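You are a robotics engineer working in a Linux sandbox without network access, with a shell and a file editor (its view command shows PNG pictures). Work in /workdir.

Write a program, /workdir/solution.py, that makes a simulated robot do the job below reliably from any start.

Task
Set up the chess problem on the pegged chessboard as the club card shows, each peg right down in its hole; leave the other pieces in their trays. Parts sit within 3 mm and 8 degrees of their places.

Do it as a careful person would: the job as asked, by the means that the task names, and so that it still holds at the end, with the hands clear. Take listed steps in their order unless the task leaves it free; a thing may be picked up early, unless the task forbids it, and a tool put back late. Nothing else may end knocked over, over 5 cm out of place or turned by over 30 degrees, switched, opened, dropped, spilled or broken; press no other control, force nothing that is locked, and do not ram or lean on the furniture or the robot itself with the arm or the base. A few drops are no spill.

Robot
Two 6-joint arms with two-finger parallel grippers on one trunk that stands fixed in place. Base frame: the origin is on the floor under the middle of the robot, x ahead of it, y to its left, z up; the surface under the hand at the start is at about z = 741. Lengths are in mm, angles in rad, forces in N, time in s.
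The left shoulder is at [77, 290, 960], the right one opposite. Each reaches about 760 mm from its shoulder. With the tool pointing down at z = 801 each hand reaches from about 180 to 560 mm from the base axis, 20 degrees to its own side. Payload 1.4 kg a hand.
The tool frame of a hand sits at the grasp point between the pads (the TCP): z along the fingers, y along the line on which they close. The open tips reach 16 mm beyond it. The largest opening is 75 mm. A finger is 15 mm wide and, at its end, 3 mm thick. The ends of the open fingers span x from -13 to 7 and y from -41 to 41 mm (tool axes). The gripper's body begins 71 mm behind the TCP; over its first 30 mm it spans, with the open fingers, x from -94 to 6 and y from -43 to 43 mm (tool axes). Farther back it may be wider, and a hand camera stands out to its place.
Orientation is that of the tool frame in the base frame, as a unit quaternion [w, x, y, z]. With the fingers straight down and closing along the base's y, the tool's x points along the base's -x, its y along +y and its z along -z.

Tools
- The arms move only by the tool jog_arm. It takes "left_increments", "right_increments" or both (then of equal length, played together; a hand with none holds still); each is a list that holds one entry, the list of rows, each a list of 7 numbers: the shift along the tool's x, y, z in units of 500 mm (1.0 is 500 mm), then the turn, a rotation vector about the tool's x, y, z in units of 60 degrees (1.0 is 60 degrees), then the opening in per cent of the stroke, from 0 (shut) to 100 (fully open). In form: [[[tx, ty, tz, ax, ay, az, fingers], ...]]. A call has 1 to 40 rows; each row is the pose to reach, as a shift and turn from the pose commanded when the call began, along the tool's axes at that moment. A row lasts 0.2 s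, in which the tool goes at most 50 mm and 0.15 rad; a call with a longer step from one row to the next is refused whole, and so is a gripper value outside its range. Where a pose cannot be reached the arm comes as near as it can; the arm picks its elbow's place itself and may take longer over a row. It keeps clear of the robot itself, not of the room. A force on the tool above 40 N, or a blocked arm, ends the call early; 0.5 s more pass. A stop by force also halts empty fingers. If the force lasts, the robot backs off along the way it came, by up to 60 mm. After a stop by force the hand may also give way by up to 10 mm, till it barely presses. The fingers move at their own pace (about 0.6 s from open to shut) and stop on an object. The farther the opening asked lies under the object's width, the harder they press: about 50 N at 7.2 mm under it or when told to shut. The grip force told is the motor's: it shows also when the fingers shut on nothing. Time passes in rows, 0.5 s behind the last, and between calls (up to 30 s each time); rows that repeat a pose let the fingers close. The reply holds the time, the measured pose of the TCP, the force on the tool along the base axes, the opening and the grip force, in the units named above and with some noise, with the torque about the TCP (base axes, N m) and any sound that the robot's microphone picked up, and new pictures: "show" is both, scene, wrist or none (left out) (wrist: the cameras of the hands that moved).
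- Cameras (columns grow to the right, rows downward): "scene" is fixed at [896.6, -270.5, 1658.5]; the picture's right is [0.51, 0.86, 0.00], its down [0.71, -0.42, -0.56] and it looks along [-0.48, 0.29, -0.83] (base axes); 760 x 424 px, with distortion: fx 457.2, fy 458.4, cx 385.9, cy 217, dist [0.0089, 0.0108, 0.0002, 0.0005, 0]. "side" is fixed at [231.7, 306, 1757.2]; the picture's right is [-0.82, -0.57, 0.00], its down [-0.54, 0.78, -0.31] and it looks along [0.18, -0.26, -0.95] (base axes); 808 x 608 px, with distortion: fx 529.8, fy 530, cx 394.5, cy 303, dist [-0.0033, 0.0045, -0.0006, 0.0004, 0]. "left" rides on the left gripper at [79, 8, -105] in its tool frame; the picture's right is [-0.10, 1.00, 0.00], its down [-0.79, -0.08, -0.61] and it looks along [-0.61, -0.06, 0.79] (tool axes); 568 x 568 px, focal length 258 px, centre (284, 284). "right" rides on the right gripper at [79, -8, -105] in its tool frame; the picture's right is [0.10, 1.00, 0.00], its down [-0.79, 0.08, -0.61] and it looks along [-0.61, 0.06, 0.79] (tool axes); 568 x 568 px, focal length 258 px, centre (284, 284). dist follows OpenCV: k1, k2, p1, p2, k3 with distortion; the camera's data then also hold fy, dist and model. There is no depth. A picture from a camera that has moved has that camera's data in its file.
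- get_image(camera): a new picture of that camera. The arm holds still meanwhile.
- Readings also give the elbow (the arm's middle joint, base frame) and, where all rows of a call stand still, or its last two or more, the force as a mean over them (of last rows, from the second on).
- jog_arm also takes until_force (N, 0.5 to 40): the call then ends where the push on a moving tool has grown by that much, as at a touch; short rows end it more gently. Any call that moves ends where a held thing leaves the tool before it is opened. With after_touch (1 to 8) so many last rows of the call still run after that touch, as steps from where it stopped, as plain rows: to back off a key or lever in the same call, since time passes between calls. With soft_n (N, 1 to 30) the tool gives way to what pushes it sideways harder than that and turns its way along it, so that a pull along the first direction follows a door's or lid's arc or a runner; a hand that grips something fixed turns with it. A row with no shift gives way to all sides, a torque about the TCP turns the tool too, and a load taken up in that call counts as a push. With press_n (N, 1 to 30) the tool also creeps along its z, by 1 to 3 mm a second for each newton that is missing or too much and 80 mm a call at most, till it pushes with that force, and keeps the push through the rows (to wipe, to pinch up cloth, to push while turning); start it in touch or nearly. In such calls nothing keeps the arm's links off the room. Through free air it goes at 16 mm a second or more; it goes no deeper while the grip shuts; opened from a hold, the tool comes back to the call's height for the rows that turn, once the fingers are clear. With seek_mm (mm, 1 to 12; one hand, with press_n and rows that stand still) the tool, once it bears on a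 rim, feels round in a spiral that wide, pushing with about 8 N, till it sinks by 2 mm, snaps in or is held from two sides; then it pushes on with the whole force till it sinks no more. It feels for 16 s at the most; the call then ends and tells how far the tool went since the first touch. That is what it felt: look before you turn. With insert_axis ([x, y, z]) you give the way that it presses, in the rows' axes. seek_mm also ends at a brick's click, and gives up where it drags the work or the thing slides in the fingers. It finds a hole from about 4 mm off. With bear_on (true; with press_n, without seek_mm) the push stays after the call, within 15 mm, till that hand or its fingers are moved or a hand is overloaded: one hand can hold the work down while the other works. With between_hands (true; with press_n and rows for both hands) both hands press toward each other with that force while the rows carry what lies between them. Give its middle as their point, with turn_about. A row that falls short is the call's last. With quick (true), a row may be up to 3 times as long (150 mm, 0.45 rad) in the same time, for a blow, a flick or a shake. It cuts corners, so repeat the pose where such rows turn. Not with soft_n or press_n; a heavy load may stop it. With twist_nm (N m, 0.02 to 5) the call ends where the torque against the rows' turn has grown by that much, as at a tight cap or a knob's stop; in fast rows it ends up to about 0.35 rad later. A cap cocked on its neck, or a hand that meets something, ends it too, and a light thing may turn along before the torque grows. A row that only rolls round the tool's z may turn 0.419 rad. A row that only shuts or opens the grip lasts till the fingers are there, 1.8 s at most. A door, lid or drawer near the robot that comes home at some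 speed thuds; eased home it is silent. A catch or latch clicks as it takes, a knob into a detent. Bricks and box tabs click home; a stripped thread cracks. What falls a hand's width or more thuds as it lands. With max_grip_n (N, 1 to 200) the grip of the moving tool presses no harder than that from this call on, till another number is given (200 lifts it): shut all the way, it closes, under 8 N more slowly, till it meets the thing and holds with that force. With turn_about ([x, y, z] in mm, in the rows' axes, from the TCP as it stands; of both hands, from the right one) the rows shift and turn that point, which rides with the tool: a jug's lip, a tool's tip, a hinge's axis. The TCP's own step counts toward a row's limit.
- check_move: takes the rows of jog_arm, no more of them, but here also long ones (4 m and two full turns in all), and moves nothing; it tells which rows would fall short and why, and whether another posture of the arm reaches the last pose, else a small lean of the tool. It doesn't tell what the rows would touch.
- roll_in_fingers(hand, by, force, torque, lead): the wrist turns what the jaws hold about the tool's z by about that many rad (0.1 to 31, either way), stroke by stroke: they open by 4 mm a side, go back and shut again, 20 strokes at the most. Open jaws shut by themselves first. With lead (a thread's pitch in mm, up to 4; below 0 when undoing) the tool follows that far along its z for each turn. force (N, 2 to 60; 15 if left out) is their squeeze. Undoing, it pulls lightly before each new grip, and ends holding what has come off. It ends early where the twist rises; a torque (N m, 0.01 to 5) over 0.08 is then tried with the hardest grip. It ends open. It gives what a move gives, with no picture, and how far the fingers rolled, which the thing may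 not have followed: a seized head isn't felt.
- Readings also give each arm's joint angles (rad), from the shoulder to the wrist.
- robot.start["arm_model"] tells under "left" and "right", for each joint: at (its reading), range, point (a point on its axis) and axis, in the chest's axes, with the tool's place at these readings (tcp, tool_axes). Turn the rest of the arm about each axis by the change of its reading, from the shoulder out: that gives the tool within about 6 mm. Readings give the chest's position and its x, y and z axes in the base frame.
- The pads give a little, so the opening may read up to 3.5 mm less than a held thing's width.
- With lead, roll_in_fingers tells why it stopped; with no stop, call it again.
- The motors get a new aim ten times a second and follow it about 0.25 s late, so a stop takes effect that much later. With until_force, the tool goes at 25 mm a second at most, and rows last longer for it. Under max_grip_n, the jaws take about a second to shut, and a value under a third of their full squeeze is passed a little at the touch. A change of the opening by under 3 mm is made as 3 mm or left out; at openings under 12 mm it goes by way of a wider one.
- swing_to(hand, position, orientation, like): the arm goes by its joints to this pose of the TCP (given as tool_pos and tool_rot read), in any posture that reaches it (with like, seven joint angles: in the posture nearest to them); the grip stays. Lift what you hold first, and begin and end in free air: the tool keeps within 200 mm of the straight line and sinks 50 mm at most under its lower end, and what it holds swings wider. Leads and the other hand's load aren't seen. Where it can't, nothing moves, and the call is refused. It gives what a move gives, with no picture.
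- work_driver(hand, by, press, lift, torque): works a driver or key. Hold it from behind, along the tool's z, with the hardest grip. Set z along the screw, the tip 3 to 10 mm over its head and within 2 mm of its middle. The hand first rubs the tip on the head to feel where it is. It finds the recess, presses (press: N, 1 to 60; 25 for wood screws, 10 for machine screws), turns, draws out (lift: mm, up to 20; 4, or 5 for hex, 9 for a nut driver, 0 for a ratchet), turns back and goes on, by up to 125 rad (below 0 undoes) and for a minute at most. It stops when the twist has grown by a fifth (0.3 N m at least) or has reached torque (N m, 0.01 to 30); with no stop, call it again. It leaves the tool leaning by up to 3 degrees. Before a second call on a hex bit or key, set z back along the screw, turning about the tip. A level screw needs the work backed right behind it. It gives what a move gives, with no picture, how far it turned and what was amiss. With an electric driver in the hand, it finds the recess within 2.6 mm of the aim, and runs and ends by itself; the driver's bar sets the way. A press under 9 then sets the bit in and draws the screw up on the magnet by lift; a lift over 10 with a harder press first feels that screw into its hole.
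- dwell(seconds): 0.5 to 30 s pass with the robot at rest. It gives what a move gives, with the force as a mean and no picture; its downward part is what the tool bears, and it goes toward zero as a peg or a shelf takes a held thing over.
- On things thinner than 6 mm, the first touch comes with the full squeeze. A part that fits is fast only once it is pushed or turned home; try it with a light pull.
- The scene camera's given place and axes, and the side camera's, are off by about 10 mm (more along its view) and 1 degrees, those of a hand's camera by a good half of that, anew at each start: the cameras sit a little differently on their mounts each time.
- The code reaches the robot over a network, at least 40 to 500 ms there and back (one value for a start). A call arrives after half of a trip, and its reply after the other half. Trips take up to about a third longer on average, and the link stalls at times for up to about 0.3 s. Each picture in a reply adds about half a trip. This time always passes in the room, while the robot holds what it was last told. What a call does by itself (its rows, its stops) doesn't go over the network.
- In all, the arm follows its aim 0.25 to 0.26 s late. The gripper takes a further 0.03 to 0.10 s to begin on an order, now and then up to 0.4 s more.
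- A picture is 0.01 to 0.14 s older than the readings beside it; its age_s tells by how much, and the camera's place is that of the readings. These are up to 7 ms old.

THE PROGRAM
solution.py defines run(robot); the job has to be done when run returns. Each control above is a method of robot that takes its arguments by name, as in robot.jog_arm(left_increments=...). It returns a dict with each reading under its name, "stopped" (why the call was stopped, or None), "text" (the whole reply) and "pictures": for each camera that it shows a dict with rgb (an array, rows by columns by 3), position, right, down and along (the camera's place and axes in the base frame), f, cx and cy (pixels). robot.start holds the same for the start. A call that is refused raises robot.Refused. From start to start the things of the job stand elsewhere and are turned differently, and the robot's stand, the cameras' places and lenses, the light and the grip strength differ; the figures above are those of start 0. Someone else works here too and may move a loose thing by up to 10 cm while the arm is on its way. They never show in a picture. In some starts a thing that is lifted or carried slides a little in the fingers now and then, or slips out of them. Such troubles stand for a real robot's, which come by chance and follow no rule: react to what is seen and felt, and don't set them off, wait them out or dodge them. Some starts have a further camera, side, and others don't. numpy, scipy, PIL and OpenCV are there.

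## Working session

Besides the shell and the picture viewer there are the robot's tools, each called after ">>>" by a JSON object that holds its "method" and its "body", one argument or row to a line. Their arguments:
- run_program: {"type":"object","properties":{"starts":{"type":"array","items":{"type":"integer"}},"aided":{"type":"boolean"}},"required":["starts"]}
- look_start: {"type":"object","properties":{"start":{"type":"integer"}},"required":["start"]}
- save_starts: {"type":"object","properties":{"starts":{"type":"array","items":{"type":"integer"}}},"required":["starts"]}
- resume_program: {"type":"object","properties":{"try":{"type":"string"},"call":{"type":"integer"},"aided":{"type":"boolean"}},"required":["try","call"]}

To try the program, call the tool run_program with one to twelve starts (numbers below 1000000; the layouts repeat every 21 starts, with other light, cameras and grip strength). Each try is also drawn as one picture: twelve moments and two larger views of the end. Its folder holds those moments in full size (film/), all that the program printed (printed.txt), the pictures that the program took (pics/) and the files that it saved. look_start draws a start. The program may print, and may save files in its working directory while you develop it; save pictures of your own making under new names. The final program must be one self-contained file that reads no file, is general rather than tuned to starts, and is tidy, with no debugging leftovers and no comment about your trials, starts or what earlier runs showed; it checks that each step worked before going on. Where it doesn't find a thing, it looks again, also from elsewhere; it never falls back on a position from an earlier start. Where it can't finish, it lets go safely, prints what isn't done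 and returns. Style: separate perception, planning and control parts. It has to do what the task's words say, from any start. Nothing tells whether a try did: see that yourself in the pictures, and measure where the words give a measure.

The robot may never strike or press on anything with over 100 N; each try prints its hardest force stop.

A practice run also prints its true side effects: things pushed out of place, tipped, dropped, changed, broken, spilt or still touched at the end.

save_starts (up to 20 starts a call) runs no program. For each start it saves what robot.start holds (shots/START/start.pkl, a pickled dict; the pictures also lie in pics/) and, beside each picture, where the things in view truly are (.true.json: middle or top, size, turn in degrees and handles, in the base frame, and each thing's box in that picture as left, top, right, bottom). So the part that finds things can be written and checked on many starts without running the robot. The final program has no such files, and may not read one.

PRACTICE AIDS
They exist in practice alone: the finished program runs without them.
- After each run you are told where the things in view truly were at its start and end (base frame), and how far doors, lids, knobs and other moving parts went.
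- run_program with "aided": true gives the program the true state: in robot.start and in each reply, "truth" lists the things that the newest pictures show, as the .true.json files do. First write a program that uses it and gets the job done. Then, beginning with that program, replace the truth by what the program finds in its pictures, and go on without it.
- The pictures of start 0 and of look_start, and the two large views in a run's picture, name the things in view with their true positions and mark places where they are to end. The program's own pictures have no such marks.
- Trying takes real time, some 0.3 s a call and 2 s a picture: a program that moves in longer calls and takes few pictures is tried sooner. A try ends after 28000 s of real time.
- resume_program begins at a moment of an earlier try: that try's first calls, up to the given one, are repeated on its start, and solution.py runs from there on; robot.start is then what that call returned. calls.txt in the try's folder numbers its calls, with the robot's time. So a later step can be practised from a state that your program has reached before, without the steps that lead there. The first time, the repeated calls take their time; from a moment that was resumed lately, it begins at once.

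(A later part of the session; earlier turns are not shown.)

View /workdir/v/a.png

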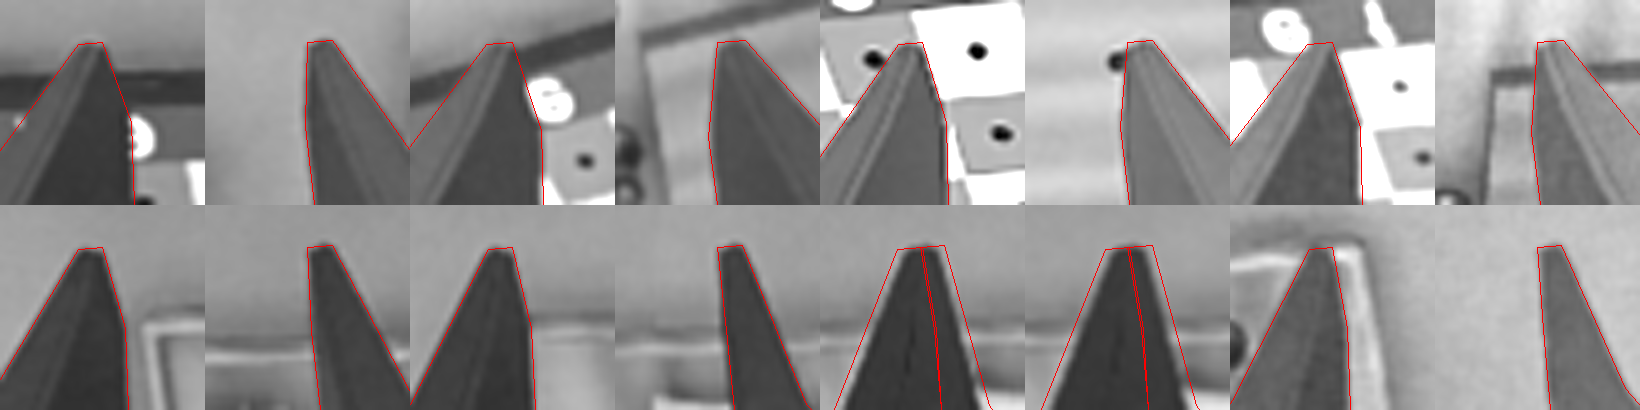

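```bash
cd /workdir && ls -la . src dev runs && cat src/a_geometry.py src/b_things.py
```

```text
.:
total 44
drwxr-xr-x  9 agent agent 4096 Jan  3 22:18 .
drwxr-xr-x 22 root  root  4096 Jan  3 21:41 ..
drwxr-xr-x  2 agent agent 4096 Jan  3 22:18 dev
drwxr-xr-x  2 agent agent 4096 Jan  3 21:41 pics
drwxr-xr-x  7 agent agent 4096 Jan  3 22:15 runs
drwxr-xr-x 42 agent agent 4096 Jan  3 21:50 shots
-rw-r--r--  1 agent agent 4439 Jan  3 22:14 solution.py
drwxr-xr-x  2 agent agent 4096 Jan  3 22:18 src
drwxr-xr-x  3 agent agent 4096 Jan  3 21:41 start0
drwxr-xr-x  2 agent agent 4096 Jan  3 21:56 v

dev:
total 100
drwxr-xr-x 2 agent agent 4096 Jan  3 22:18 .
drwxr-xr-x 9 agent agent 4096 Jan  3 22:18 ..
-rw-r--r-- 1 agent agent 2121 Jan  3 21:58 brd.py
-rw-r--r-- 1 agent agent 1908 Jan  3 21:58 c1.py
-rw-r--r-- 1 agent agent 1573 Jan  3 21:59 c2.py
-rw-r--r-- 1 agent agent 1487 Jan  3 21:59 c3.py
-rw-r--r-- 1 agent agent 2803 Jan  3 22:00 c4.py
-rw-r--r-- 1 agent agent  989 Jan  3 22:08 c5.py
-rw-r--r-- 1 agent agent 2764 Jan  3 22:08 c6.py
-rw-r--r-- 1 agent agent 1739 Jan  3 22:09 c7.py
-rw-r--r-- 1 agent agent  681 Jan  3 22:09 c8.py
-rw-r--r-- 1 agent agent  552 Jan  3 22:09 c9.py
-rw-r--r-- 1 agent agent 1437 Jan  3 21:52 common.py
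-rw-r--r-- 1 agent agent 1420 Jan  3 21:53 e1.py
-rw-r--r-- 1 agent agent 1917 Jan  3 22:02 e2.py
-rw-r--r-- 1 agent agent  960 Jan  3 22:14 e3.py
-rw-r--r-- 1 agent agent 4736 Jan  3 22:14 f1.py
-rw-r--r-- 1 agent agent 1008 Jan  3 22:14 h1.py
-rw-r--r-- 1 agent agent 3479 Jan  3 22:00 kin.py
-rw-r--r-- 1 agent agent  624 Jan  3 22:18 lib.py
-rw-r--r-- 1 agent agent  363 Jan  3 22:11 p1.py
-rw-r--r-- 1 agent agent 2775 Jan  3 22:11 p2.py
-rw-r--r-- 1 agent agent 3656 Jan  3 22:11 pm0.pkl
-rw-r--r-- 1 agent agent 2256 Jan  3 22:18 t1.py

runs:
total 28
drwxr-xr-x 7 agent agent 4096 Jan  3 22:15 .
drwxr-xr-x 9 agent agent 4096 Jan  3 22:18 ..
drwxr-xr-x 4 agent agent 4096 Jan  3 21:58 003_start0
drwxr-xr-x 4 agent agent 4096 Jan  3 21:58 003_start5
drwxr-xr-x 4 agent agent 4096 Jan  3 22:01 004_start0
drwxr-xr-x 4 agent agent 4096 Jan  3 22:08 005_start0
drwxr-xr-x 4 agent agent 4096 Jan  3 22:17 006_start0

src:
total 48
drwxr-xr-x 2 agent agent  4096 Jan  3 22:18 .
drwxr-xr-x 9 agent agent  4096 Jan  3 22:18 ..
-rw-r--r-- 1 agent agent  6425 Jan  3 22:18 a_geometry.py
-rw-r--r-- 1 agent agent  2123 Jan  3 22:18 b_things.py
-rw-r--r-- 1 agent agent 11680 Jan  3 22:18 c_camera.py
-rw-r--r-- 1 agent agent 14006 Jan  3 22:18 d_furniture.py
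"""Sets up the chess problem of the club card on the pegged chessboard."""

import itertools
from dataclasses import dataclass, field, replace
from functools import cached_property

import cv2
import numpy as np
from scipy import ndimage
from scipy.linalg import cho_factor, cho_solve
from scipy.spatial.transform import Rotation

# ======================================================================================
# Geometry. Poses are 4 x 4 matrices in the base frame; lengths in mm, angles in rad.
# ======================================================================================

DEG = np.pi / 180
EX, EY, UP = np.eye(3)


def unit(v):
    v = np.asarray(v, float)
    return v / np.maximum(np.linalg.norm(v, axis=-1, keepdims=True), 1e-9)


def norm(v):
    return np.linalg.norm(v, axis=-1)


def level(v):
    """The horizontal part of a vector."""
    return np.asarray(v, float) * [1, 1, 0]


def angle_between(a, b):
    return np.arccos(np.clip(np.sum(unit(a) * unit(b), axis=-1), -1, 1))


def rotation(vector):
    """The rotation matrices of rotation vectors."""
    vector = np.array(vector, float)
    if vector.ndim == 1:
        return cv2.Rodrigues(vector)[0]
    return Rotation.from_rotvec(vector.reshape(-1, 3)).as_matrix().reshape(vector.shape + (3,))


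def about(axis, angle):
    return rotation(np.asarray(angle, float)[..., None] * axis)


def turn_of(matrix):
    """The rotation vector of a rotation matrix or pose."""
    return Rotation.from_matrix(np.array(matrix[..., :3, :3])).as_rotvec()


def aligning(a, b):
    """The least rotation that turns the direction a into the direction b."""
    return rotation(unit(np.cross(a, b)) * angle_between(a, b))


def pose(axes=np.eye(3), origin=(0, 0, 0)):
    axes, origin = np.asarray(axes), np.asarray(origin)
    result = np.zeros(np.broadcast_shapes(axes.shape[:-2], origin.shape[:-1]) + (4, 4))
    result[..., :3, :3], result[..., :3, 3], result[..., 3, 3] = axes, origin, 1
    return result


def inverse(frame):
    axes = np.swapaxes(frame[..., :3, :3], -1, -2)
    return pose(axes, -(axes @ frame[..., :3, 3:])[..., 0])


def shifted(frame, shift):
    return pose(frame[..., :3, :3], frame[..., :3, 3] + shift)


def out_of(frame, points):
    """Points given in a frame, as seen from the frame's parent."""
    return np.asarray(points, float) @ frame[:3, :3].T + frame[:3, 3]


def into(frame, points):
    """Points given in a frame's parent, as seen from the frame."""
    return (np.asarray(points, float) - frame[:3, 3]) @ frame[:3, :3]


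def twisted(frame, twist):
    """A frame shifted by twist[:3] and turned about its own origin by twist[3:]."""
    return pose(rotation(twist[..., 3:]) @ frame[..., :3, :3], frame[..., :3, 3] + twist[..., :3])


def twist_between(a, b):
    return np.r_[b[:3, 3] - a[:3, 3], turn_of(b[:3, :3] @ a[:3, :3].T)]


def bearing(v):
    return np.arctan2(v[..., 1], v[..., 0])


def lattice(xs, ys, zs=(0.0,)):
    """All points with the given coordinates, as a list."""
    return np.stack(np.meshgrid(xs, ys, zs, indexing="ij"), -1).reshape(-1, 3).astype(float)


# ======================================================================================
# The robot's build. The right arm is the mirror image of the left one.
# ======================================================================================

HANDS = ("left", "right")
OTHER = {"left": "right", "right": "left"}
SIDE = {"left": 1.0, "right": -1.0}
JOINT_RANGE = np.array([[-2.583, 3.019], [-1.536, 2.059], [0.035, 3.054],
                        [-1.536, 1.536], [0.035, 3.107], [-2.059, 2.059]])
JOINT_OFFSETS = np.array([[60, 300, 960], [20, 0, 0], [0, 0, 264],
                          [-60, 0, 245], [0, 0, 74], [0, 0, 0]], float)
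JOINT_AXES = np.array([-UP, EY, EY, EY, -EX, EY])
WRIST_TO_TCP = np.array([44.0, 0.0, 166.3])
TOOL_AXES_AT_ZERO = np.array([EX, UP, -EY]).T
UPPER_ARM, FOREARM, WRIST_LINK = norm(JOINT_OFFSETS[2:5])
STRAIGHT_ELBOW = np.arctan2(60, 245)
FULL_OPENING = 75.0


def mirrored(hand, frame):
    flip = np.diag([1, SIDE[hand], 1, 1])
    return flip @ frame @ flip


def shoulder(hand):
    return JOINT_OFFSETS[0] * [1, SIDE[hand], 1]


def arm_chain(hand, joints):
    """For joint angles: the joints' places, their axes and the tool's pose."""
    axes, place, places, directions = np.eye(3), np.zeros(joints.shape[:-1] + (3,)), [], []
    for k in range(6):
        place = place + axes @ JOINT_OFFSETS[k]
        axes = axes @ about(JOINT_AXES[k], joints[..., k])
        places.append(place)
        directions.append(axes @ JOINT_AXES[k])
    axes = axes @ TOOL_AXES_AT_ZERO
    flip = np.array([1, SIDE[hand], 1])
    return (np.stack(places, -2) * flip, np.stack(directions, -2) * flip * SIDE[hand],
            mirrored(hand, pose(axes, place + axes @ WRIST_TO_TCP)))


def tool_at(hand, joints):
    return arm_chain(hand, joints)[2]


def joints_for(hand, tool):
    """The joint angles for tool poses, and the arm's slack there: about how many mm the
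    tool stays inside the limits of joints and reach (negative if it is beyond them)."""
    tool = mirrored(hand, tool)
    wrist = tool[..., :3, 3] - tool[..., :3, :3] @ WRIST_TO_TCP - JOINT_OFFSETS[0]
    swing = -bearing(wrist)
    axes = about(UP, swing) @ tool[..., :3, :3] @ TOOL_AXES_AT_ZERO.T
    pitch = np.arctan2(-axes[..., 0, 1], -axes[..., 2, 1]) % (2 * np.pi)
    bend = np.arccos(np.clip(axes[..., 1, 1], -1, 1))
    roll = np.arctan2(-axes[..., 1, 0], axes[..., 1, 2])
    out = norm(wrist[..., :2]) - JOINT_OFFSETS[1, 0] - WRIST_LINK * np.sin(pitch)
    rise = wrist[..., 2] - WRIST_LINK * np.cos(pitch)
    span = np.hypot(out, rise)
    fold = np.arccos(np.clip((span**2 - UPPER_ARM**2 - FOREARM**2) / (2 * UPPER_ARM * FOREARM), -1, 1))
    lift = np.arctan2(out, rise) - np.arctan2(FOREARM * np.sin(fold), UPPER_ARM + FOREARM * np.cos(fold))
    elbow = fold + STRAIGHT_ELBOW
    joints = np.stack([swing, lift, elbow, pitch - lift - elbow, bend, roll], -1)
    room = np.minimum(joints - JOINT_RANGE[:, 0], JOINT_RANGE[:, 1] - joints).min(-1)
    return joints, np.minimum(200 * room, UPPER_ARM + FOREARM - span)


def facing(heading, tilt=0.0):
    """Tool axes with the camera looking toward a heading and the fingers pointing down, then
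    tilted so that they point ahead, which lowers the camera."""
    return about(UP, heading) @ np.diag([-1.0, 1.0, -1.0]) @ about(EY, -np.asarray(tilt))
# The open left gripper's outline as its camera sees it (tool frame), how each corner follows
# the opening, and the corners at which a sharp edge to the next one begins.
GRIPPER_CORNERS = np.array([
    [6.3, -62.33, -65.41], [6.3, -62.2, -52.7], [6.3, -44.74, -10.89], [6.3, -40.05, 16.0],
    [6.3, -37.38, 16.0], [-4.89, -37.38, 16.0], [-17.58, -37.55, 2.76], [-55.01, -40.2, -37.84],
    [-1.38, -15.13, -68.75], [-1.19, -3.19, -68.86], [6.3, 2.5, -74.58], [6.3, 2.44, -68.06],
    [6.3, 6.12, -62.39], [6.3, 25.05, -62.42], [-44.89, 39.36, -27.56], [-17.58, 37.55, 2.76],
    [-4.89, 37.38, 16.0], [6.3, 37.38, 16.0], [6.3, 40.05, 16.0], [6.3, 44.74, -10.89],
    [6.3, 60.4, -48.82], [6.3, 60.54, -53.16], [6.3, 60.57, -68.12]])
GRIPPER_TRAVEL = np.array([-0.5] * 8 + [0.0] * 2 + [0.5] * 13)
GRIPPER_EDGES = np.array([0, 1, 2, 3, 4, 5, 6, 8, 10, 12, 14, 15, 16, 17, 18, 19, 21])


def gripper_outline(hand, opening):
    return (GRIPPER_CORNERS + np.outer(GRIPPER_TRAVEL * (opening - FULL_OPENING), EY)) * [1, SIDE[hand], 1]


# ======================================================================================
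# The things of the job. The frames of board and trays lie on the table, under their middles.
# ======================================================================================

NOMINAL_TABLE = 741.0
SQUARE, BOARD_HALF, BOARD_TOP = 30.0, 140.0, 22.0
TRAY_HALF = np.array([130.0, 155.0])
TRAY_FLOOR, RIM_TOP, RIM_WIDTH = 5.0, 11.0, 5.0
RACK_MIDDLE, RACK_HALF, RACK_TOP = np.array([0.0, -30.0]), np.array([90.0, 65.0]), 17.0
RACK_HOLES = lattice([-60, 0, 60], [-65, 5], [RACK_TOP])
HOLE_RADIUS, PEG_LENGTH = 3.2, 10.0


def box(middle, half, top):
    """The low and high corner of a box that stands on the table."""
    return np.r_[np.subtract(middle, half), 0.0], np.r_[np.add(middle, half), top]


BOARD_BOX = box([0, 0], BOARD_HALF, BOARD_TOP)
TRAY_BOXES = [box([0, 0], TRAY_HALF, TRAY_FLOOR), box(RACK_MIDDLE, RACK_HALF, RACK_TOP)] + [
    box(way * (TRAY_HALF - RIM_WIDTH / 2), np.where(way, RIM_WIDTH / 2, TRAY_HALF), RIM_TOP)
    for way in np.array([[1, 0], [-1, 0], [0, 1], [0, -1]])]
```

```bash
cd /workdir && cat src/c_camera.py src/d_furniture.py
```

```text
# ======================================================================================
# Perception: pictures, and where the hand cameras truly are.
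# ======================================================================================

def sample(image, pixels):
    """The image's values at pixel positions, interpolated."""
    flat = np.asarray(pixels, np.float32).reshape(-1, 2)
    width = min(max(len(flat), 1), 4096)
    padded = np.concatenate([flat, np.zeros((width - len(flat) % width, 2), np.float32)])
    values = cv2.remap(image, padded.reshape(-1, width, 2), None, cv2.INTER_LINEAR)
    return values.reshape((-1,) + image.shape[2:])[:len(flat)].reshape(pixels.shape[:-1] + image.shape[2:])


def find_steps(image, pixels, normals, reach):
    """How far along each normal, within reach pixels, the image rises most, and by how much."""
    along = np.arange(-np.ceil(reach) - 1.5, np.ceil(reach) + 1.6, 0.5)
    profile = sample(image, pixels[:, None] + along[:, None] * normals[:, None])
    rise, along = profile[:, 4:] - profile[:, :-4], along[2:-2]
    best = 1 + np.argmax((rise * (1 - 0.4 * (along / along[-1])**2))[:, 1:-1], axis=1)
    before, peak, after = (rise[np.arange(len(best)), best + k] for k in (-1, 0, 1))
    fraction = 0.5 * (before - after) / np.minimum(before - 2 * peak + after, -1e-6)
    return along[best] + 0.5 * np.clip(fraction, -1, 1), np.maximum(peak, 0)


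def line_points(starts, ends, spacing):
    """Points spread over line segments, the direction at each, and its segment's number."""
    counts = np.maximum(1, np.round(norm(ends - starts) / spacing)).astype(int)
    which = np.repeat(np.arange(len(counts)), counts)
    share = (np.arange(len(which)) - (np.cumsum(counts) - counts)[which] + 0.5) / counts[which]
    return starts[which] + share[:, None] * (ends - starts)[which], unit(ends - starts)[which], which


class View:
    """One picture of a hand camera, with the best estimate of the tool's pose at that moment."""

    def __init__(self, picture, hand, reading, opening, tool, mount):
        self.rgb = np.asarray(picture["rgb"], np.uint8)
        self.focal = float(picture["f"])
        self.centre = np.array([picture["cx"], picture["cy"]], float) - 0.5
        self.hand, self.reading, self.opening = hand, reading, opening
        self.tool, self.mount = tool, mount

    @property
    def camera(self):
        return self.tool @ self.mount

    @property
    def eye(self):
        return self.camera[:3, 3]

    @cached_property
    def colour(self):
        return self.rgb.astype(np.float32)

    @cached_property
    def grey(self):
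        return np.ascontiguousarray(self.colour[..., 1])

    @cached_property
    def unmasked(self):
        """Nonzero where neither the picture's border nor the camera's own gripper is."""
        outline = self.project(out_of(self.tool, gripper_outline(self.hand, self.opening)))
        height, width = self.rgb.shape[:2]
        corners = [[width / 2 + SIDE[self.hand] * width * k, height + 150] for k in (0.5, -0.5)]
        mask = np.ones((height, width), np.uint8)
        cv2.fillPoly(mask, [np.round(np.vstack([outline, corners])).astype(np.int32)], 0)
        mask[:2] = mask[-2:] = mask[:, :2] = mask[:, -2:] = 0
        return cv2.erode(mask, cv2.getStructuringElement(cv2.MORPH_ELLIPSE, (7, 7)))

    def project(self, points):
        local = into(self.camera, points)
        return np.clip(self.centre + self.focal * local[..., :2] / np.maximum(local[..., 2:], 1e-3), -3e3, 3e3)

    def rays(self, pixels):
        flat = (pixels - self.centre) / self.focal
        return unit(np.concatenate([flat, np.ones_like(flat[..., :1])], -1) @ self.camera[:3, :3].T)

    def shows(self, points):
        return sample(self.unmasked, self.project(points)) > 0

    def edge_geometry(self, points, tangents):
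        """For points on edges: their pixels, the normals in the picture (to the left of the
        tangents), and how many pixels along its normal each point goes per mm of its shift."""
        pixels = self.project(points)
        normals = unit(self.project(points + 0.1 * tangents) - pixels)[:, ::-1] * [1, -1]
        return pixels, normals, self.sensitivity(points, normals)

    def sensitivity(self, points, normals):
        camera = self.camera
        local = into(camera, points)
        depth = np.maximum(local[:, 2:], 1.0)
        slope = np.c_[normals, -np.sum(normals * local[:, :2], 1, keepdims=True) / depth]
        return (slope * self.focal / depth) @ camera[:3, :3].T

    def from_above(self, image, xs, ys, height):
        """The image laid onto a level plane (rows along x, columns along y), and where it holds."""
        pixels = self.project(lattice(xs, ys, [height])).reshape(len(xs), len(ys), 2)
        return sample(image, pixels), sample(self.unmasked, pixels) > 0


def twist_rows(points, sensitivity, pivot):
    """Pixels per unit of a twist of the points about a pivot."""
    return np.c_[sensitivity, np.cross(points - pivot, sensitivity)]


def measure_mount(views):
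    """The camera's pose in the tool frame, from the outline of its own open gripper. The
    mean of several pictures keeps that outline sharp and smears the background."""
    first = views[0]
    mean = np.mean([np.minimum(view.colour.mean(2), 130) for view in views], 0).astype(np.float32)
    outline = gripper_outline(first.hand, first.opening)
    points, tangents, _ = line_points(outline[GRIPPER_EDGES], outline[GRIPPER_EDGES + 1], 2.0)
    tangents = tangents * SIDE[first.hand]
    probe = View({"rgb": first.rgb, "f": first.focal, "cx": first.centre[0] + 0.5, "cy": first.centre[1] + 0.5},
                 first.hand, None, first.opening, np.eye(4), first.mount)
    for blur, step, count in ((4.0, 2.5, 11), (1.5, 1.0, 3)):
        smooth = cv2.GaussianBlur(np.log(mean + 10), (0, 0), blur)
        shifts = lattice(*[np.arange(-count, count + 1) * step] * 3)
        normals = probe.edge_geometry(points, tangents)[1][::2] * blur
        pixels = probe.project(points[None, ::2] - shifts[:, None])
        contrast = np.clip(sample(smooth, pixels + normals) - sample(smooth, pixels - normals), -0.1, 0.3)
        probe.mount = shifted(probe.mount, shifts[contrast.mean(1).argmax()])
    stiffness = np.array([1e-3] * 3 + [(0.7 * DEG)**-2] * 3)
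    for reach in (6, 4, 3, 2, 2, 2):
        pixels, normals, sensitivity = probe.edge_geometry(points, tangents)
        miss, rise = find_steps(mean, pixels, normals, reach)
        rows = -twist_rows(points, sensitivity, probe.eye)
        weight = np.clip(rise / 15, 0, 1) / (1 + (5 * miss / reach)**2) / 0.5**2
        pull = stiffness * twist_between(probe.mount, first.mount)
        probe.mount = twisted(probe.mount, np.linalg.solve(
            rows.T @ (rows * weight[:, None]) + np.diag(stiffness), rows.T @ (weight * miss) + pull))
    return probe.mount if np.mean((np.abs(miss) < 1) & (rise > 3)) > 0.7 else None


class ArmErrors:
    """How a tool truly lies beside its reading: a Gaussian process over the arm's postures,
    which learns from every picture that shows the board or a tray."""

    SMOOTH = np.array([6.0] * 3 + [1.2 * DEG] * 3)**2
    LOCAL = np.array([0.6] * 3 + [0.1 * DEG] * 3)**2
    PLAY = np.array([0.5] * 3 + [0.1 * DEG] * 3)**2
    JOINT_OFFSET = 2.5 * DEG
    MEMORY = 110

    def __init__(self, hand):
        self.hand, self.readings, self.errors, self.noises = hand, [], [], []
        self.known = self.factor = self.weights = None

    def _describe(self, readings):
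        readings = readings.reshape(-1, 4, 4)
        places, axes, _ = arm_chain(self.hand, joints_for(self.hand, readings)[0])
        effects = np.concatenate([np.cross(axes, readings[:, None, :3, 3] - places), axes], -1)
        where = np.c_[readings[:, :3, 3] / 450, readings[:, :3, 2] / 1.8, readings[:, :3, 0] / 3.5]
        return where, effects.transpose(0, 2, 1).reshape(-1, 6) * self.JOINT_OFFSET

    def _covariance(self, a, b):
        apart = np.sum((a[0][:, None] - b[0][None])**2, -1)
        return (a[1] @ b[1].T + np.kron(np.exp(-apart / 2), np.diag(self.SMOOTH))
                + np.kron(np.exp(-8 * apart), np.diag(self.LOCAL)))

    def learn(self, reading, tool, noise):
        if len(self.readings) == self.MEMORY:
            apart = norm(self.known[0][:, None] - self.known[0][None]) + 1e3 * np.tri(self.MEMORY)
            for record in (self.readings, self.errors, self.noises):
                del record[apart.min(1).argmin()]
        self.readings.append(reading)
        self.errors.append(twist_between(reading, tool))
        self.noises.append(noise + np.diag(self.PLAY))
        self.known = self._describe(np.array(self.readings))
        covariance = self._covariance(self.known, self.known)
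        for k, block in enumerate(self.noises):
            covariance[6 * k:6 * k + 6, 6 * k:6 * k + 6] += block
        self.factor = cho_factor(covariance)
        self.weights = cho_solve(self.factor, np.ravel(self.errors))

    def error(self, readings):
        if not self.readings:
            return np.zeros(readings.shape[:-2] + (6,))
        where, effects = self._describe(readings)
        apart = np.sum((where[:, None] - self.known[0][None])**2, -1)
        weights = self.weights.reshape(-1, 6)
        error = ((effects @ (self.known[1].T @ self.weights)).reshape(-1, 6)
                 + np.exp(-apart / 2) @ weights * self.SMOOTH + np.exp(-8 * apart) @ weights * self.LOCAL)
        return error.reshape(readings.shape[:-2] + (6,))

    def doubt(self, reading):
        here = self._describe(reading)
        covariance = self._covariance(here, here) + np.diag(self.PLAY)
        if self.readings:
            shared = self._covariance(here, self.known)
            covariance -= shared @ cho_solve(self.factor, shared.T)
        return covariance

    def true_pose(self, reading):
        return twisted(reading, self.error(reading))

    def reading_for(self, tool):
        reading = tool
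        for _ in range(3):
            reading = twisted(tool, -self.error(reading))
        return reading


@dataclass
class Sighting:
    """Known points measured in a picture: each is seen on the line through `pixels` that
    lies across `normals`."""
    points: np.ndarray
    pixels: np.ndarray
    normals: np.ndarray
    weights: np.ndarray

    @classmethod
    def of_points(cls, points, pixels, accuracy):
        return cls(np.repeat(points, 2, 0).reshape(-1, 3), np.repeat(pixels, 2, 0).reshape(-1, 2),
                   np.tile(np.eye(2), (len(points), 1)), np.full(2 * len(points), accuracy**-2.0))

    def __add__(self, other):
        return Sighting(*(np.concatenate(pair) for pair in zip(vars(self).values(), vars(other).values())))

    def misses(self, view):
        return np.sum((self.pixels - view.project(self.points)) * self.normals, 1)


def adjust_view(view, sighting, expected, doubt, tolerance):
    """Moves the view's tool pose to where the sighting and the expected pose agree best.
    Returns what the sighting alone tells: an information matrix and its pull on the pose."""
    stiffness = np.linalg.inv(doubt)
    for slack in (4, 2, 1, 1):
        miss = sighting.misses(view)
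        rows = -twist_rows(sighting.points, view.sensitivity(sighting.points, sighting.normals), view.tool[:3, 3])
        weight = sighting.weights / (1 + (miss / (slack * tolerance))**2)**2
        information, pull = rows.T @ (rows * weight[:, None]), rows.T @ (weight * miss)
        step = np.linalg.solve(information + stiffness, pull + stiffness @ twist_between(view.tool, expected))
        view.tool = twisted(view.tool, step)
    return information, pull - information @ step
# ======================================================================================
# Perception: the board and the trays.
# ======================================================================================

def checker_crossings(image, valid, radius, least_contrast):
    """The (row, column) places where four squares of a checker pattern meet, strongest first."""
    span = np.arange(-radius - 1, radius + 2)
    offsets = span[:, None] + 1j * span[None]
    ring = np.exp(-(np.abs(offsets) - radius)**2)

    def harmonic(order):
        kernel = ring * np.exp(1j * order * np.angle(offsets)) / ring.sum()
        return np.hypot(cv2.filter2D(image, -1, kernel.real), cv2.filter2D(image, -1, kernel.imag))

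    response = (harmonic(2) - 1.5 * harmonic(1)) * ndimage.binary_erosion(valid, iterations=radius)
    response = cv2.GaussianBlur(response, (0, 0), 0.7)
    peaks = np.argwhere((response == ndimage.maximum_filter(response, 2 * radius + 1))
                        & (response > least_contrast / 6))
    return peaks[np.argsort(-response[tuple(peaks.T)])].astype(float)


def warp(homography, points):
    return cv2.perspectiveTransform(np.asarray(points, float).reshape(-1, 1, 2), homography).reshape(np.shape(points))


def grow_grid(crossings, pitch):
    """The largest regular grid of about that pitch among points: its places and grid numbers."""
    best = np.zeros((0, 2)), np.zeros((0, 2))
    for seed in crossings[:30]:
        steps = [step for step in crossings - seed if 0.72 * pitch < norm(step) < 1.28 * pitch]
        pairs = [(a, b) for a in steps for b in steps if a[0] * b[1] - a[1] * b[0] > 0.9 * norm(a) * norm(b)]
        if not pairs:
            continue
        mapping = np.linalg.inv(np.vstack([np.c_[pairs[0][0], pairs[0][1], seed], UP]))
        for extent in (1, 2, 3, 4, 6, 6):
            numbers = warp(mapping, crossings)
            fits = (norm(numbers - np.round(numbers)) < 0.18) & (np.abs(numbers).max(1) < extent + 0.5)
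            mapping = cv2.findHomography(crossings[fits], np.round(numbers[fits]))[0] if fits.sum() > 5 else None
            if mapping is None:
                break
        if mapping is not None and fits.sum() > len(best[0]):
            best = crossings[fits], np.round(numbers[fits])
    return best


def camera_from_points(view, points, pixels):
    """The camera's pose in the frame of some coplanar points that it sees."""
    _, turn, shift = cv2.solvePnP(points, (pixels - view.centre) / view.focal, np.eye(3), None,
                                  flags=cv2.SOLVEPNP_SQPNP)
    return inverse(pose(rotation(turn.ravel()), shift.ravel()))


def set_level(frame, height):
    return pose(about(UP, bearing(frame[:3, 0])), [*frame[:2, 3], height])


class Board:
    """The chessboard: x runs from file a to file h, y from rank 1 to rank 8."""

    def __init__(self, frame):
        self.frame = frame

    def hole(self, square):
        file, rank = ord(square[0]) - ord("a"), int(square[1]) - 1
        return out_of(self.frame, [(file - 3.5) * SQUARE, (rank - 3.5) * SQUARE, BOARD_TOP])

    @staticmethod
    def search(view, table):
        """Returns the board's frame if the picture shows enough of it, and a point on it if the
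        picture shows some of it."""
        xs, ys, top = np.arange(200, 900, 2.0), np.arange(-500, 600, 2.0), table + BOARD_TOP
        crossings = checker_crossings(*view.from_above(np.log(view.grey + 10), xs, ys, top), 4, 0.36)
        places, numbers = grow_grid(crossings, SQUARE / 2)
        if len(places) < 9:
            return None, None
        places = np.c_[xs[0] + 2 * places[:, 0], ys[0] + 2 * places[:, 1], np.full(len(places), top)]
        if len(places) < 30 or np.any(np.ptp(numbers, axis=0) != 6):
            return None, places.mean(0)
        points = np.c_[(numbers - numbers.min(0) - 3) * SQUARE, np.full(len(places), BOARD_TOP)]
        frame = view.camera @ inverse(camera_from_points(view, points, view.project(places)))
        turns = [frame @ pose(about(UP, k * np.pi / 2)) for k in range(4)]
        diagonal = [[k + 9, k, BOARD_TOP] for k in (np.arange(8) - 3.5) * SQUARE]
        shades = [np.median(sample(view.grey, view.project(out_of(turn, diagonal)))) for turn in turns[:2]]
        turns = turns[int(np.argmin(shades))::2]
        lettering = [Board._lettering(view, turn) / max(shades) for turn in turns]
        if not np.all(np.isfinite(lettering)) or abs(lettering[0] - lettering[1]) < 0.15:
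            return None, places.mean(0)
        return turns[int(np.argmax(lettering))], places.mean(0)

    @staticmethod
    def _lettering(view, frame):
        """How much light print the two borders that should bear the letters and numbers show."""
        strip = lattice(np.arange(-110, 111), np.arange(-134, -125), [BOARD_TOP])
        points = out_of(frame, np.vstack([strip, strip[:, [1, 0, 2]]]))
        shades = sample(view.grey, view.project(points))[view.shows(points)]
        return np.ptp(np.percentile(shades, [40, 94])) if len(shades) > len(points) / 3 else np.nan

    def sight(self, view, reach):
        """Finds the squares' corners within reach mm of where the view's pose expects them."""
        half = 12 + int(2 * min(reach, 12))
        span = np.arange(-half, half + 1) / 2
        patch = lattice(span, span).reshape(len(span), len(span), 3)
        ramp = np.clip(np.arange(-12, 13) / 2, -1, 1)
        template = np.outer(ramp, ramp).astype(np.float32)
        points, pixels, strays = [], [], 0
        for i, j in itertools.product(range(-4, 5), repeat=2):
            corner = np.array([i * SQUARE, j * SQUARE, BOARD_TOP])
            place = out_of(self.frame, corner)
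            if not view.shows(place + lattice([-4, 4], [-4, 4])).all() or unit(view.eye - place)[2] < 0.17:
                continue
            image = sample(view.grey, view.project(out_of(self.frame, corner + patch)))
            match = cv2.matchTemplate(image, template * (1 if (i + j) % 2 else -1), cv2.TM_CCOEFF_NORMED)
            row, column = np.unravel_index(match.argmax(), match.shape)
            if match[row, column] < 0.9:
                continue
            if max(abs(i), abs(j)) == 4:
                strays += 1
                continue
            found = cv2.cornerSubPix(cv2.GaussianBlur(image, (0, 0), 1.2), np.float32([[column + 12, row + 12]]),
                                     (8, 8), (-1, -1), (3, 15, 0.02))[0]
            points.append(place)
            pixels.append(view.project(out_of(self.frame, corner + [*(found[::-1] - half) / 2, 0])))
        return Sighting.of_points(*(([], []) if strays > 1 else (points, pixels)), 0.25)

    @staticmethod
    def confirmed(view, sighting):
        agreeing = np.abs(sighting.misses(view)) < 0.8
        return agreeing.sum() >= 10 and agreeing.mean() > 0.7


def rectangle(middle, half, height=0.0):
    """The corners of a level rectangle, anticlockwise."""
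    return np.c_[middle + half * np.array([[-1, -1], [1, -1], [1, 1], [-1, 1]]), np.full(4, height)]


def behind_box(eye, points, low, high):
    """Which points a box hides from an eye; all in the box's frame."""
    way = eye - points
    way = np.where(np.abs(way) < 1e-6, 1e-6, way)
    a, b = (low - points) / way, (high - points) / way
    return np.maximum(np.minimum(a, b).max(-1), 0) < np.minimum(np.maximum(a, b).min(-1), 1)


class Tray:
    """A shallow wooden tray with a rack of six holes."""

    def __init__(self, frame):
        self.frame = frame

    @staticmethod
    def search(view, table, board):
        """The rough frame of the tray that the picture shows best, or None."""
        step, half = 5.0, 46
        xs, ys = np.arange(50, 1050, step), view.eye[1] + np.arange(-550, 550, step)
        image, valid = view.from_above(cv2.GaussianBlur(view.colour, (0, 0), 1), xs, ys, table + RIM_TOP)
        on_board = np.abs(into(board.frame, lattice(xs, ys))[:, :2]).max(1) < BOARD_HALF + 8
        valid &= ~on_board.reshape(valid.shape)
        warmth = np.log((image[..., 0] + 8) / (image[..., 2] + 8))
        plain, wood = np.percentile(warmth[valid], [25, 88])
        evidence = (np.clip((2 * warmth - plain - wood) / (wood - plain + 1e-3) * 2, -1, 1) * valid).astype(np.float32)
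        span = np.arange(-half, half + 1) * step
        best_score, best = 0.5, None
        for heading in np.arange(0, 180, 2) * DEG:
            beyond = (np.abs(lattice(span, span) @ about(UP, heading))[:, :2] - TRAY_HALF).max(1)
            inner, outer = beyond < 0, (beyond > 0) & (beyond < 22)
            template = (inner / inner.sum() - outer / outer.sum()).reshape(len(span), -1) / 2
            match = cv2.matchTemplate(evidence, template.astype(np.float32), cv2.TM_CCORR)
            row, column = np.unravel_index(match.argmax(), match.shape)
            if match[row, column] > best_score:
                best_score = match[row, column]
                best = pose(about(UP, heading), [xs[row + half], ys[column + half], table])
        if best is None:
            return None

        def rack_hue(frame):
            strip = lattice(np.arange(-70, 71, 4), np.arange(-80, -49, 4), [RACK_TOP])
            colours = sample(view.colour, view.project(out_of(frame, strip))) + 1
            return np.median(colours[:, 1] / colours[:, 0])

        return min((best, best @ pose(about(UP, np.pi))), key=rack_hue)

    def hides(self, eye, points, margin=0.0):
        """Which points lie behind the rack or the rim."""
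        eye, points = into(self.frame, eye), into(self.frame, points)
        hidden = np.zeros(points.shape[:-1], bool)
        for low, high in TRAY_BOXES[1:]:
            hidden |= behind_box(eye, points, low - margin, high + margin)
        return hidden

    def _outline(self, view, middle, half, foot, top):
        """Points and tangents along a box's outline: the foot of its near sides, else their top."""
        corners = rectangle(middle, half)
        ahead = unit(np.roll(corners, -1, 0) - corners)
        points, tangents, _ = line_points(corners + 8 * ahead, np.roll(corners, -1, 0) - 8 * ahead, 6.0)
        near = np.sum(np.cross(tangents, UP) * (into(self.frame, view.eye) - points), 1) > 0
        points[:, 2] = np.where(near, foot, top)
        return out_of(self.frame, points), tangents @ self.frame[:3, :3].T, near

    def sight(self, view, reach):
        """Finds the tray's outline, the rack's edges and its empty holes within about reach mm."""
        around = out_of(self.frame, line_points(rectangle(0, TRAY_HALF + 14),
                                                np.roll(rectangle(0, TRAY_HALF + 14), 1, 0), 10.0)[0])
        table = sample(view.colour, view.project(around[view.shows(around)])) + 1
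        cast = np.percentile(table[:, 0] / table[:, 2], 30) if len(table) else 1.0
        wood = view.colour[..., 0] - np.float32(cast) * view.colour[..., 2]
        points, tangents, _ = self._outline(view, 0, TRAY_HALF, 0.0, RIM_TOP)
        sighting = self._sight_edges(view, wood, points, tangents, reach, 1.2)
        if reach <= 8:
            sighting += self._sight_holes(view, reach)
        if reach <= 3:
            points, tangents, near = self._outline(view, RACK_MIDDLE, RACK_HALF, RACK_TOP, RACK_TOP)
            sighting += self._sight_edges(view, view.grey, points[near], tangents[near], reach, 1.2)
        return sighting

    def _sight_edges(self, view, image, points, tangents, reach, accuracy):
        keep = view.shows(points) & ~self.hides(view.eye, points, -0.5) & (unit(view.eye - points)[:, 2] > 0.3)
        points = points[keep]
        pixels, normals, sensitivity = view.edge_geometry(points, tangents[keep])
        scale = np.median(norm(sensitivity)) if len(points) else 1.0
        miss, rise = find_steps(cv2.GaussianBlur(image, (0, 0), 0.9), pixels, normals, max(2.0, reach * scale))
        pixels = pixels + miss[:, None] * normals
        weights = np.clip((rise - 3) / 10, 0, 1) * (sample(view.unmasked, pixels) > 0)
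        return Sighting(points, pixels, normals, weights / accuracy**2)

    def _sight_holes(self, view, reach):
        half = 11 + int(2 * reach)
        span = np.arange(-half, half + 1) / 2
        patch = lattice(span, span).reshape(len(span), len(span), 3)
        disc = np.arange(-11, 12) / 2
        template = np.clip(np.hypot(disc[:, None], disc) - HOLE_RADIUS + 0.5, 0, 1).astype(np.float32)
        points, pixels = [], []
        for hole in out_of(self.frame, RACK_HOLES):
            if not view.shows(hole + lattice([-5, 5], [-5, 5])).all():
                continue
            match = cv2.matchTemplate(sample(view.grey, view.project(hole + patch)), template, cv2.TM_CCOEFF_NORMED)
            if match.max() > 0.82:
                middle = np.array(ndimage.center_of_mass(np.maximum(match - match.max() + 0.12, 0)))
                points.append(hole)
                pixels.append(view.project(hole + [*(middle + 11 - half) / 2, 0]))
        return Sighting.of_points(points, pixels, 0.4)

    @staticmethod
    def confirmed(view, sighting):
        agreeing = (np.abs(sighting.misses(view)) < 1.5) & (sighting.weights > 0.1)
        return agreeing.sum() >= 20 and agreeing.mean() > 0.6


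def register(view, landmark, doubt):
    """Corrects the view's pose by the board or a tray. Returns the tool pose that the picture
    alone tells and its covariance, or None (and leaves the view) if the thing isn't there."""
    expected = view.tool
    spread = np.sqrt(np.diag(doubt))
    widest = 3 * (spread[:3].max() + 150 * spread[3:].max()) + 3
    for reach in [r for r in (24, 14, 8) if r < 1.6 * widest] + [5, 2]:
        sighting = landmark.sight(view, reach)
        information, pull = adjust_view(view, sighting, expected, 4 * doubt, max(1.0, reach / 2.5))
    if not landmark.confirmed(view, sighting):
        view.tool = expected
        return None
    covariance = np.linalg.inv(information + np.diag(np.array([50.0] * 3 + [0.2] * 3)**-2))
    return twisted(view.tool, covariance @ pull), covariance
```

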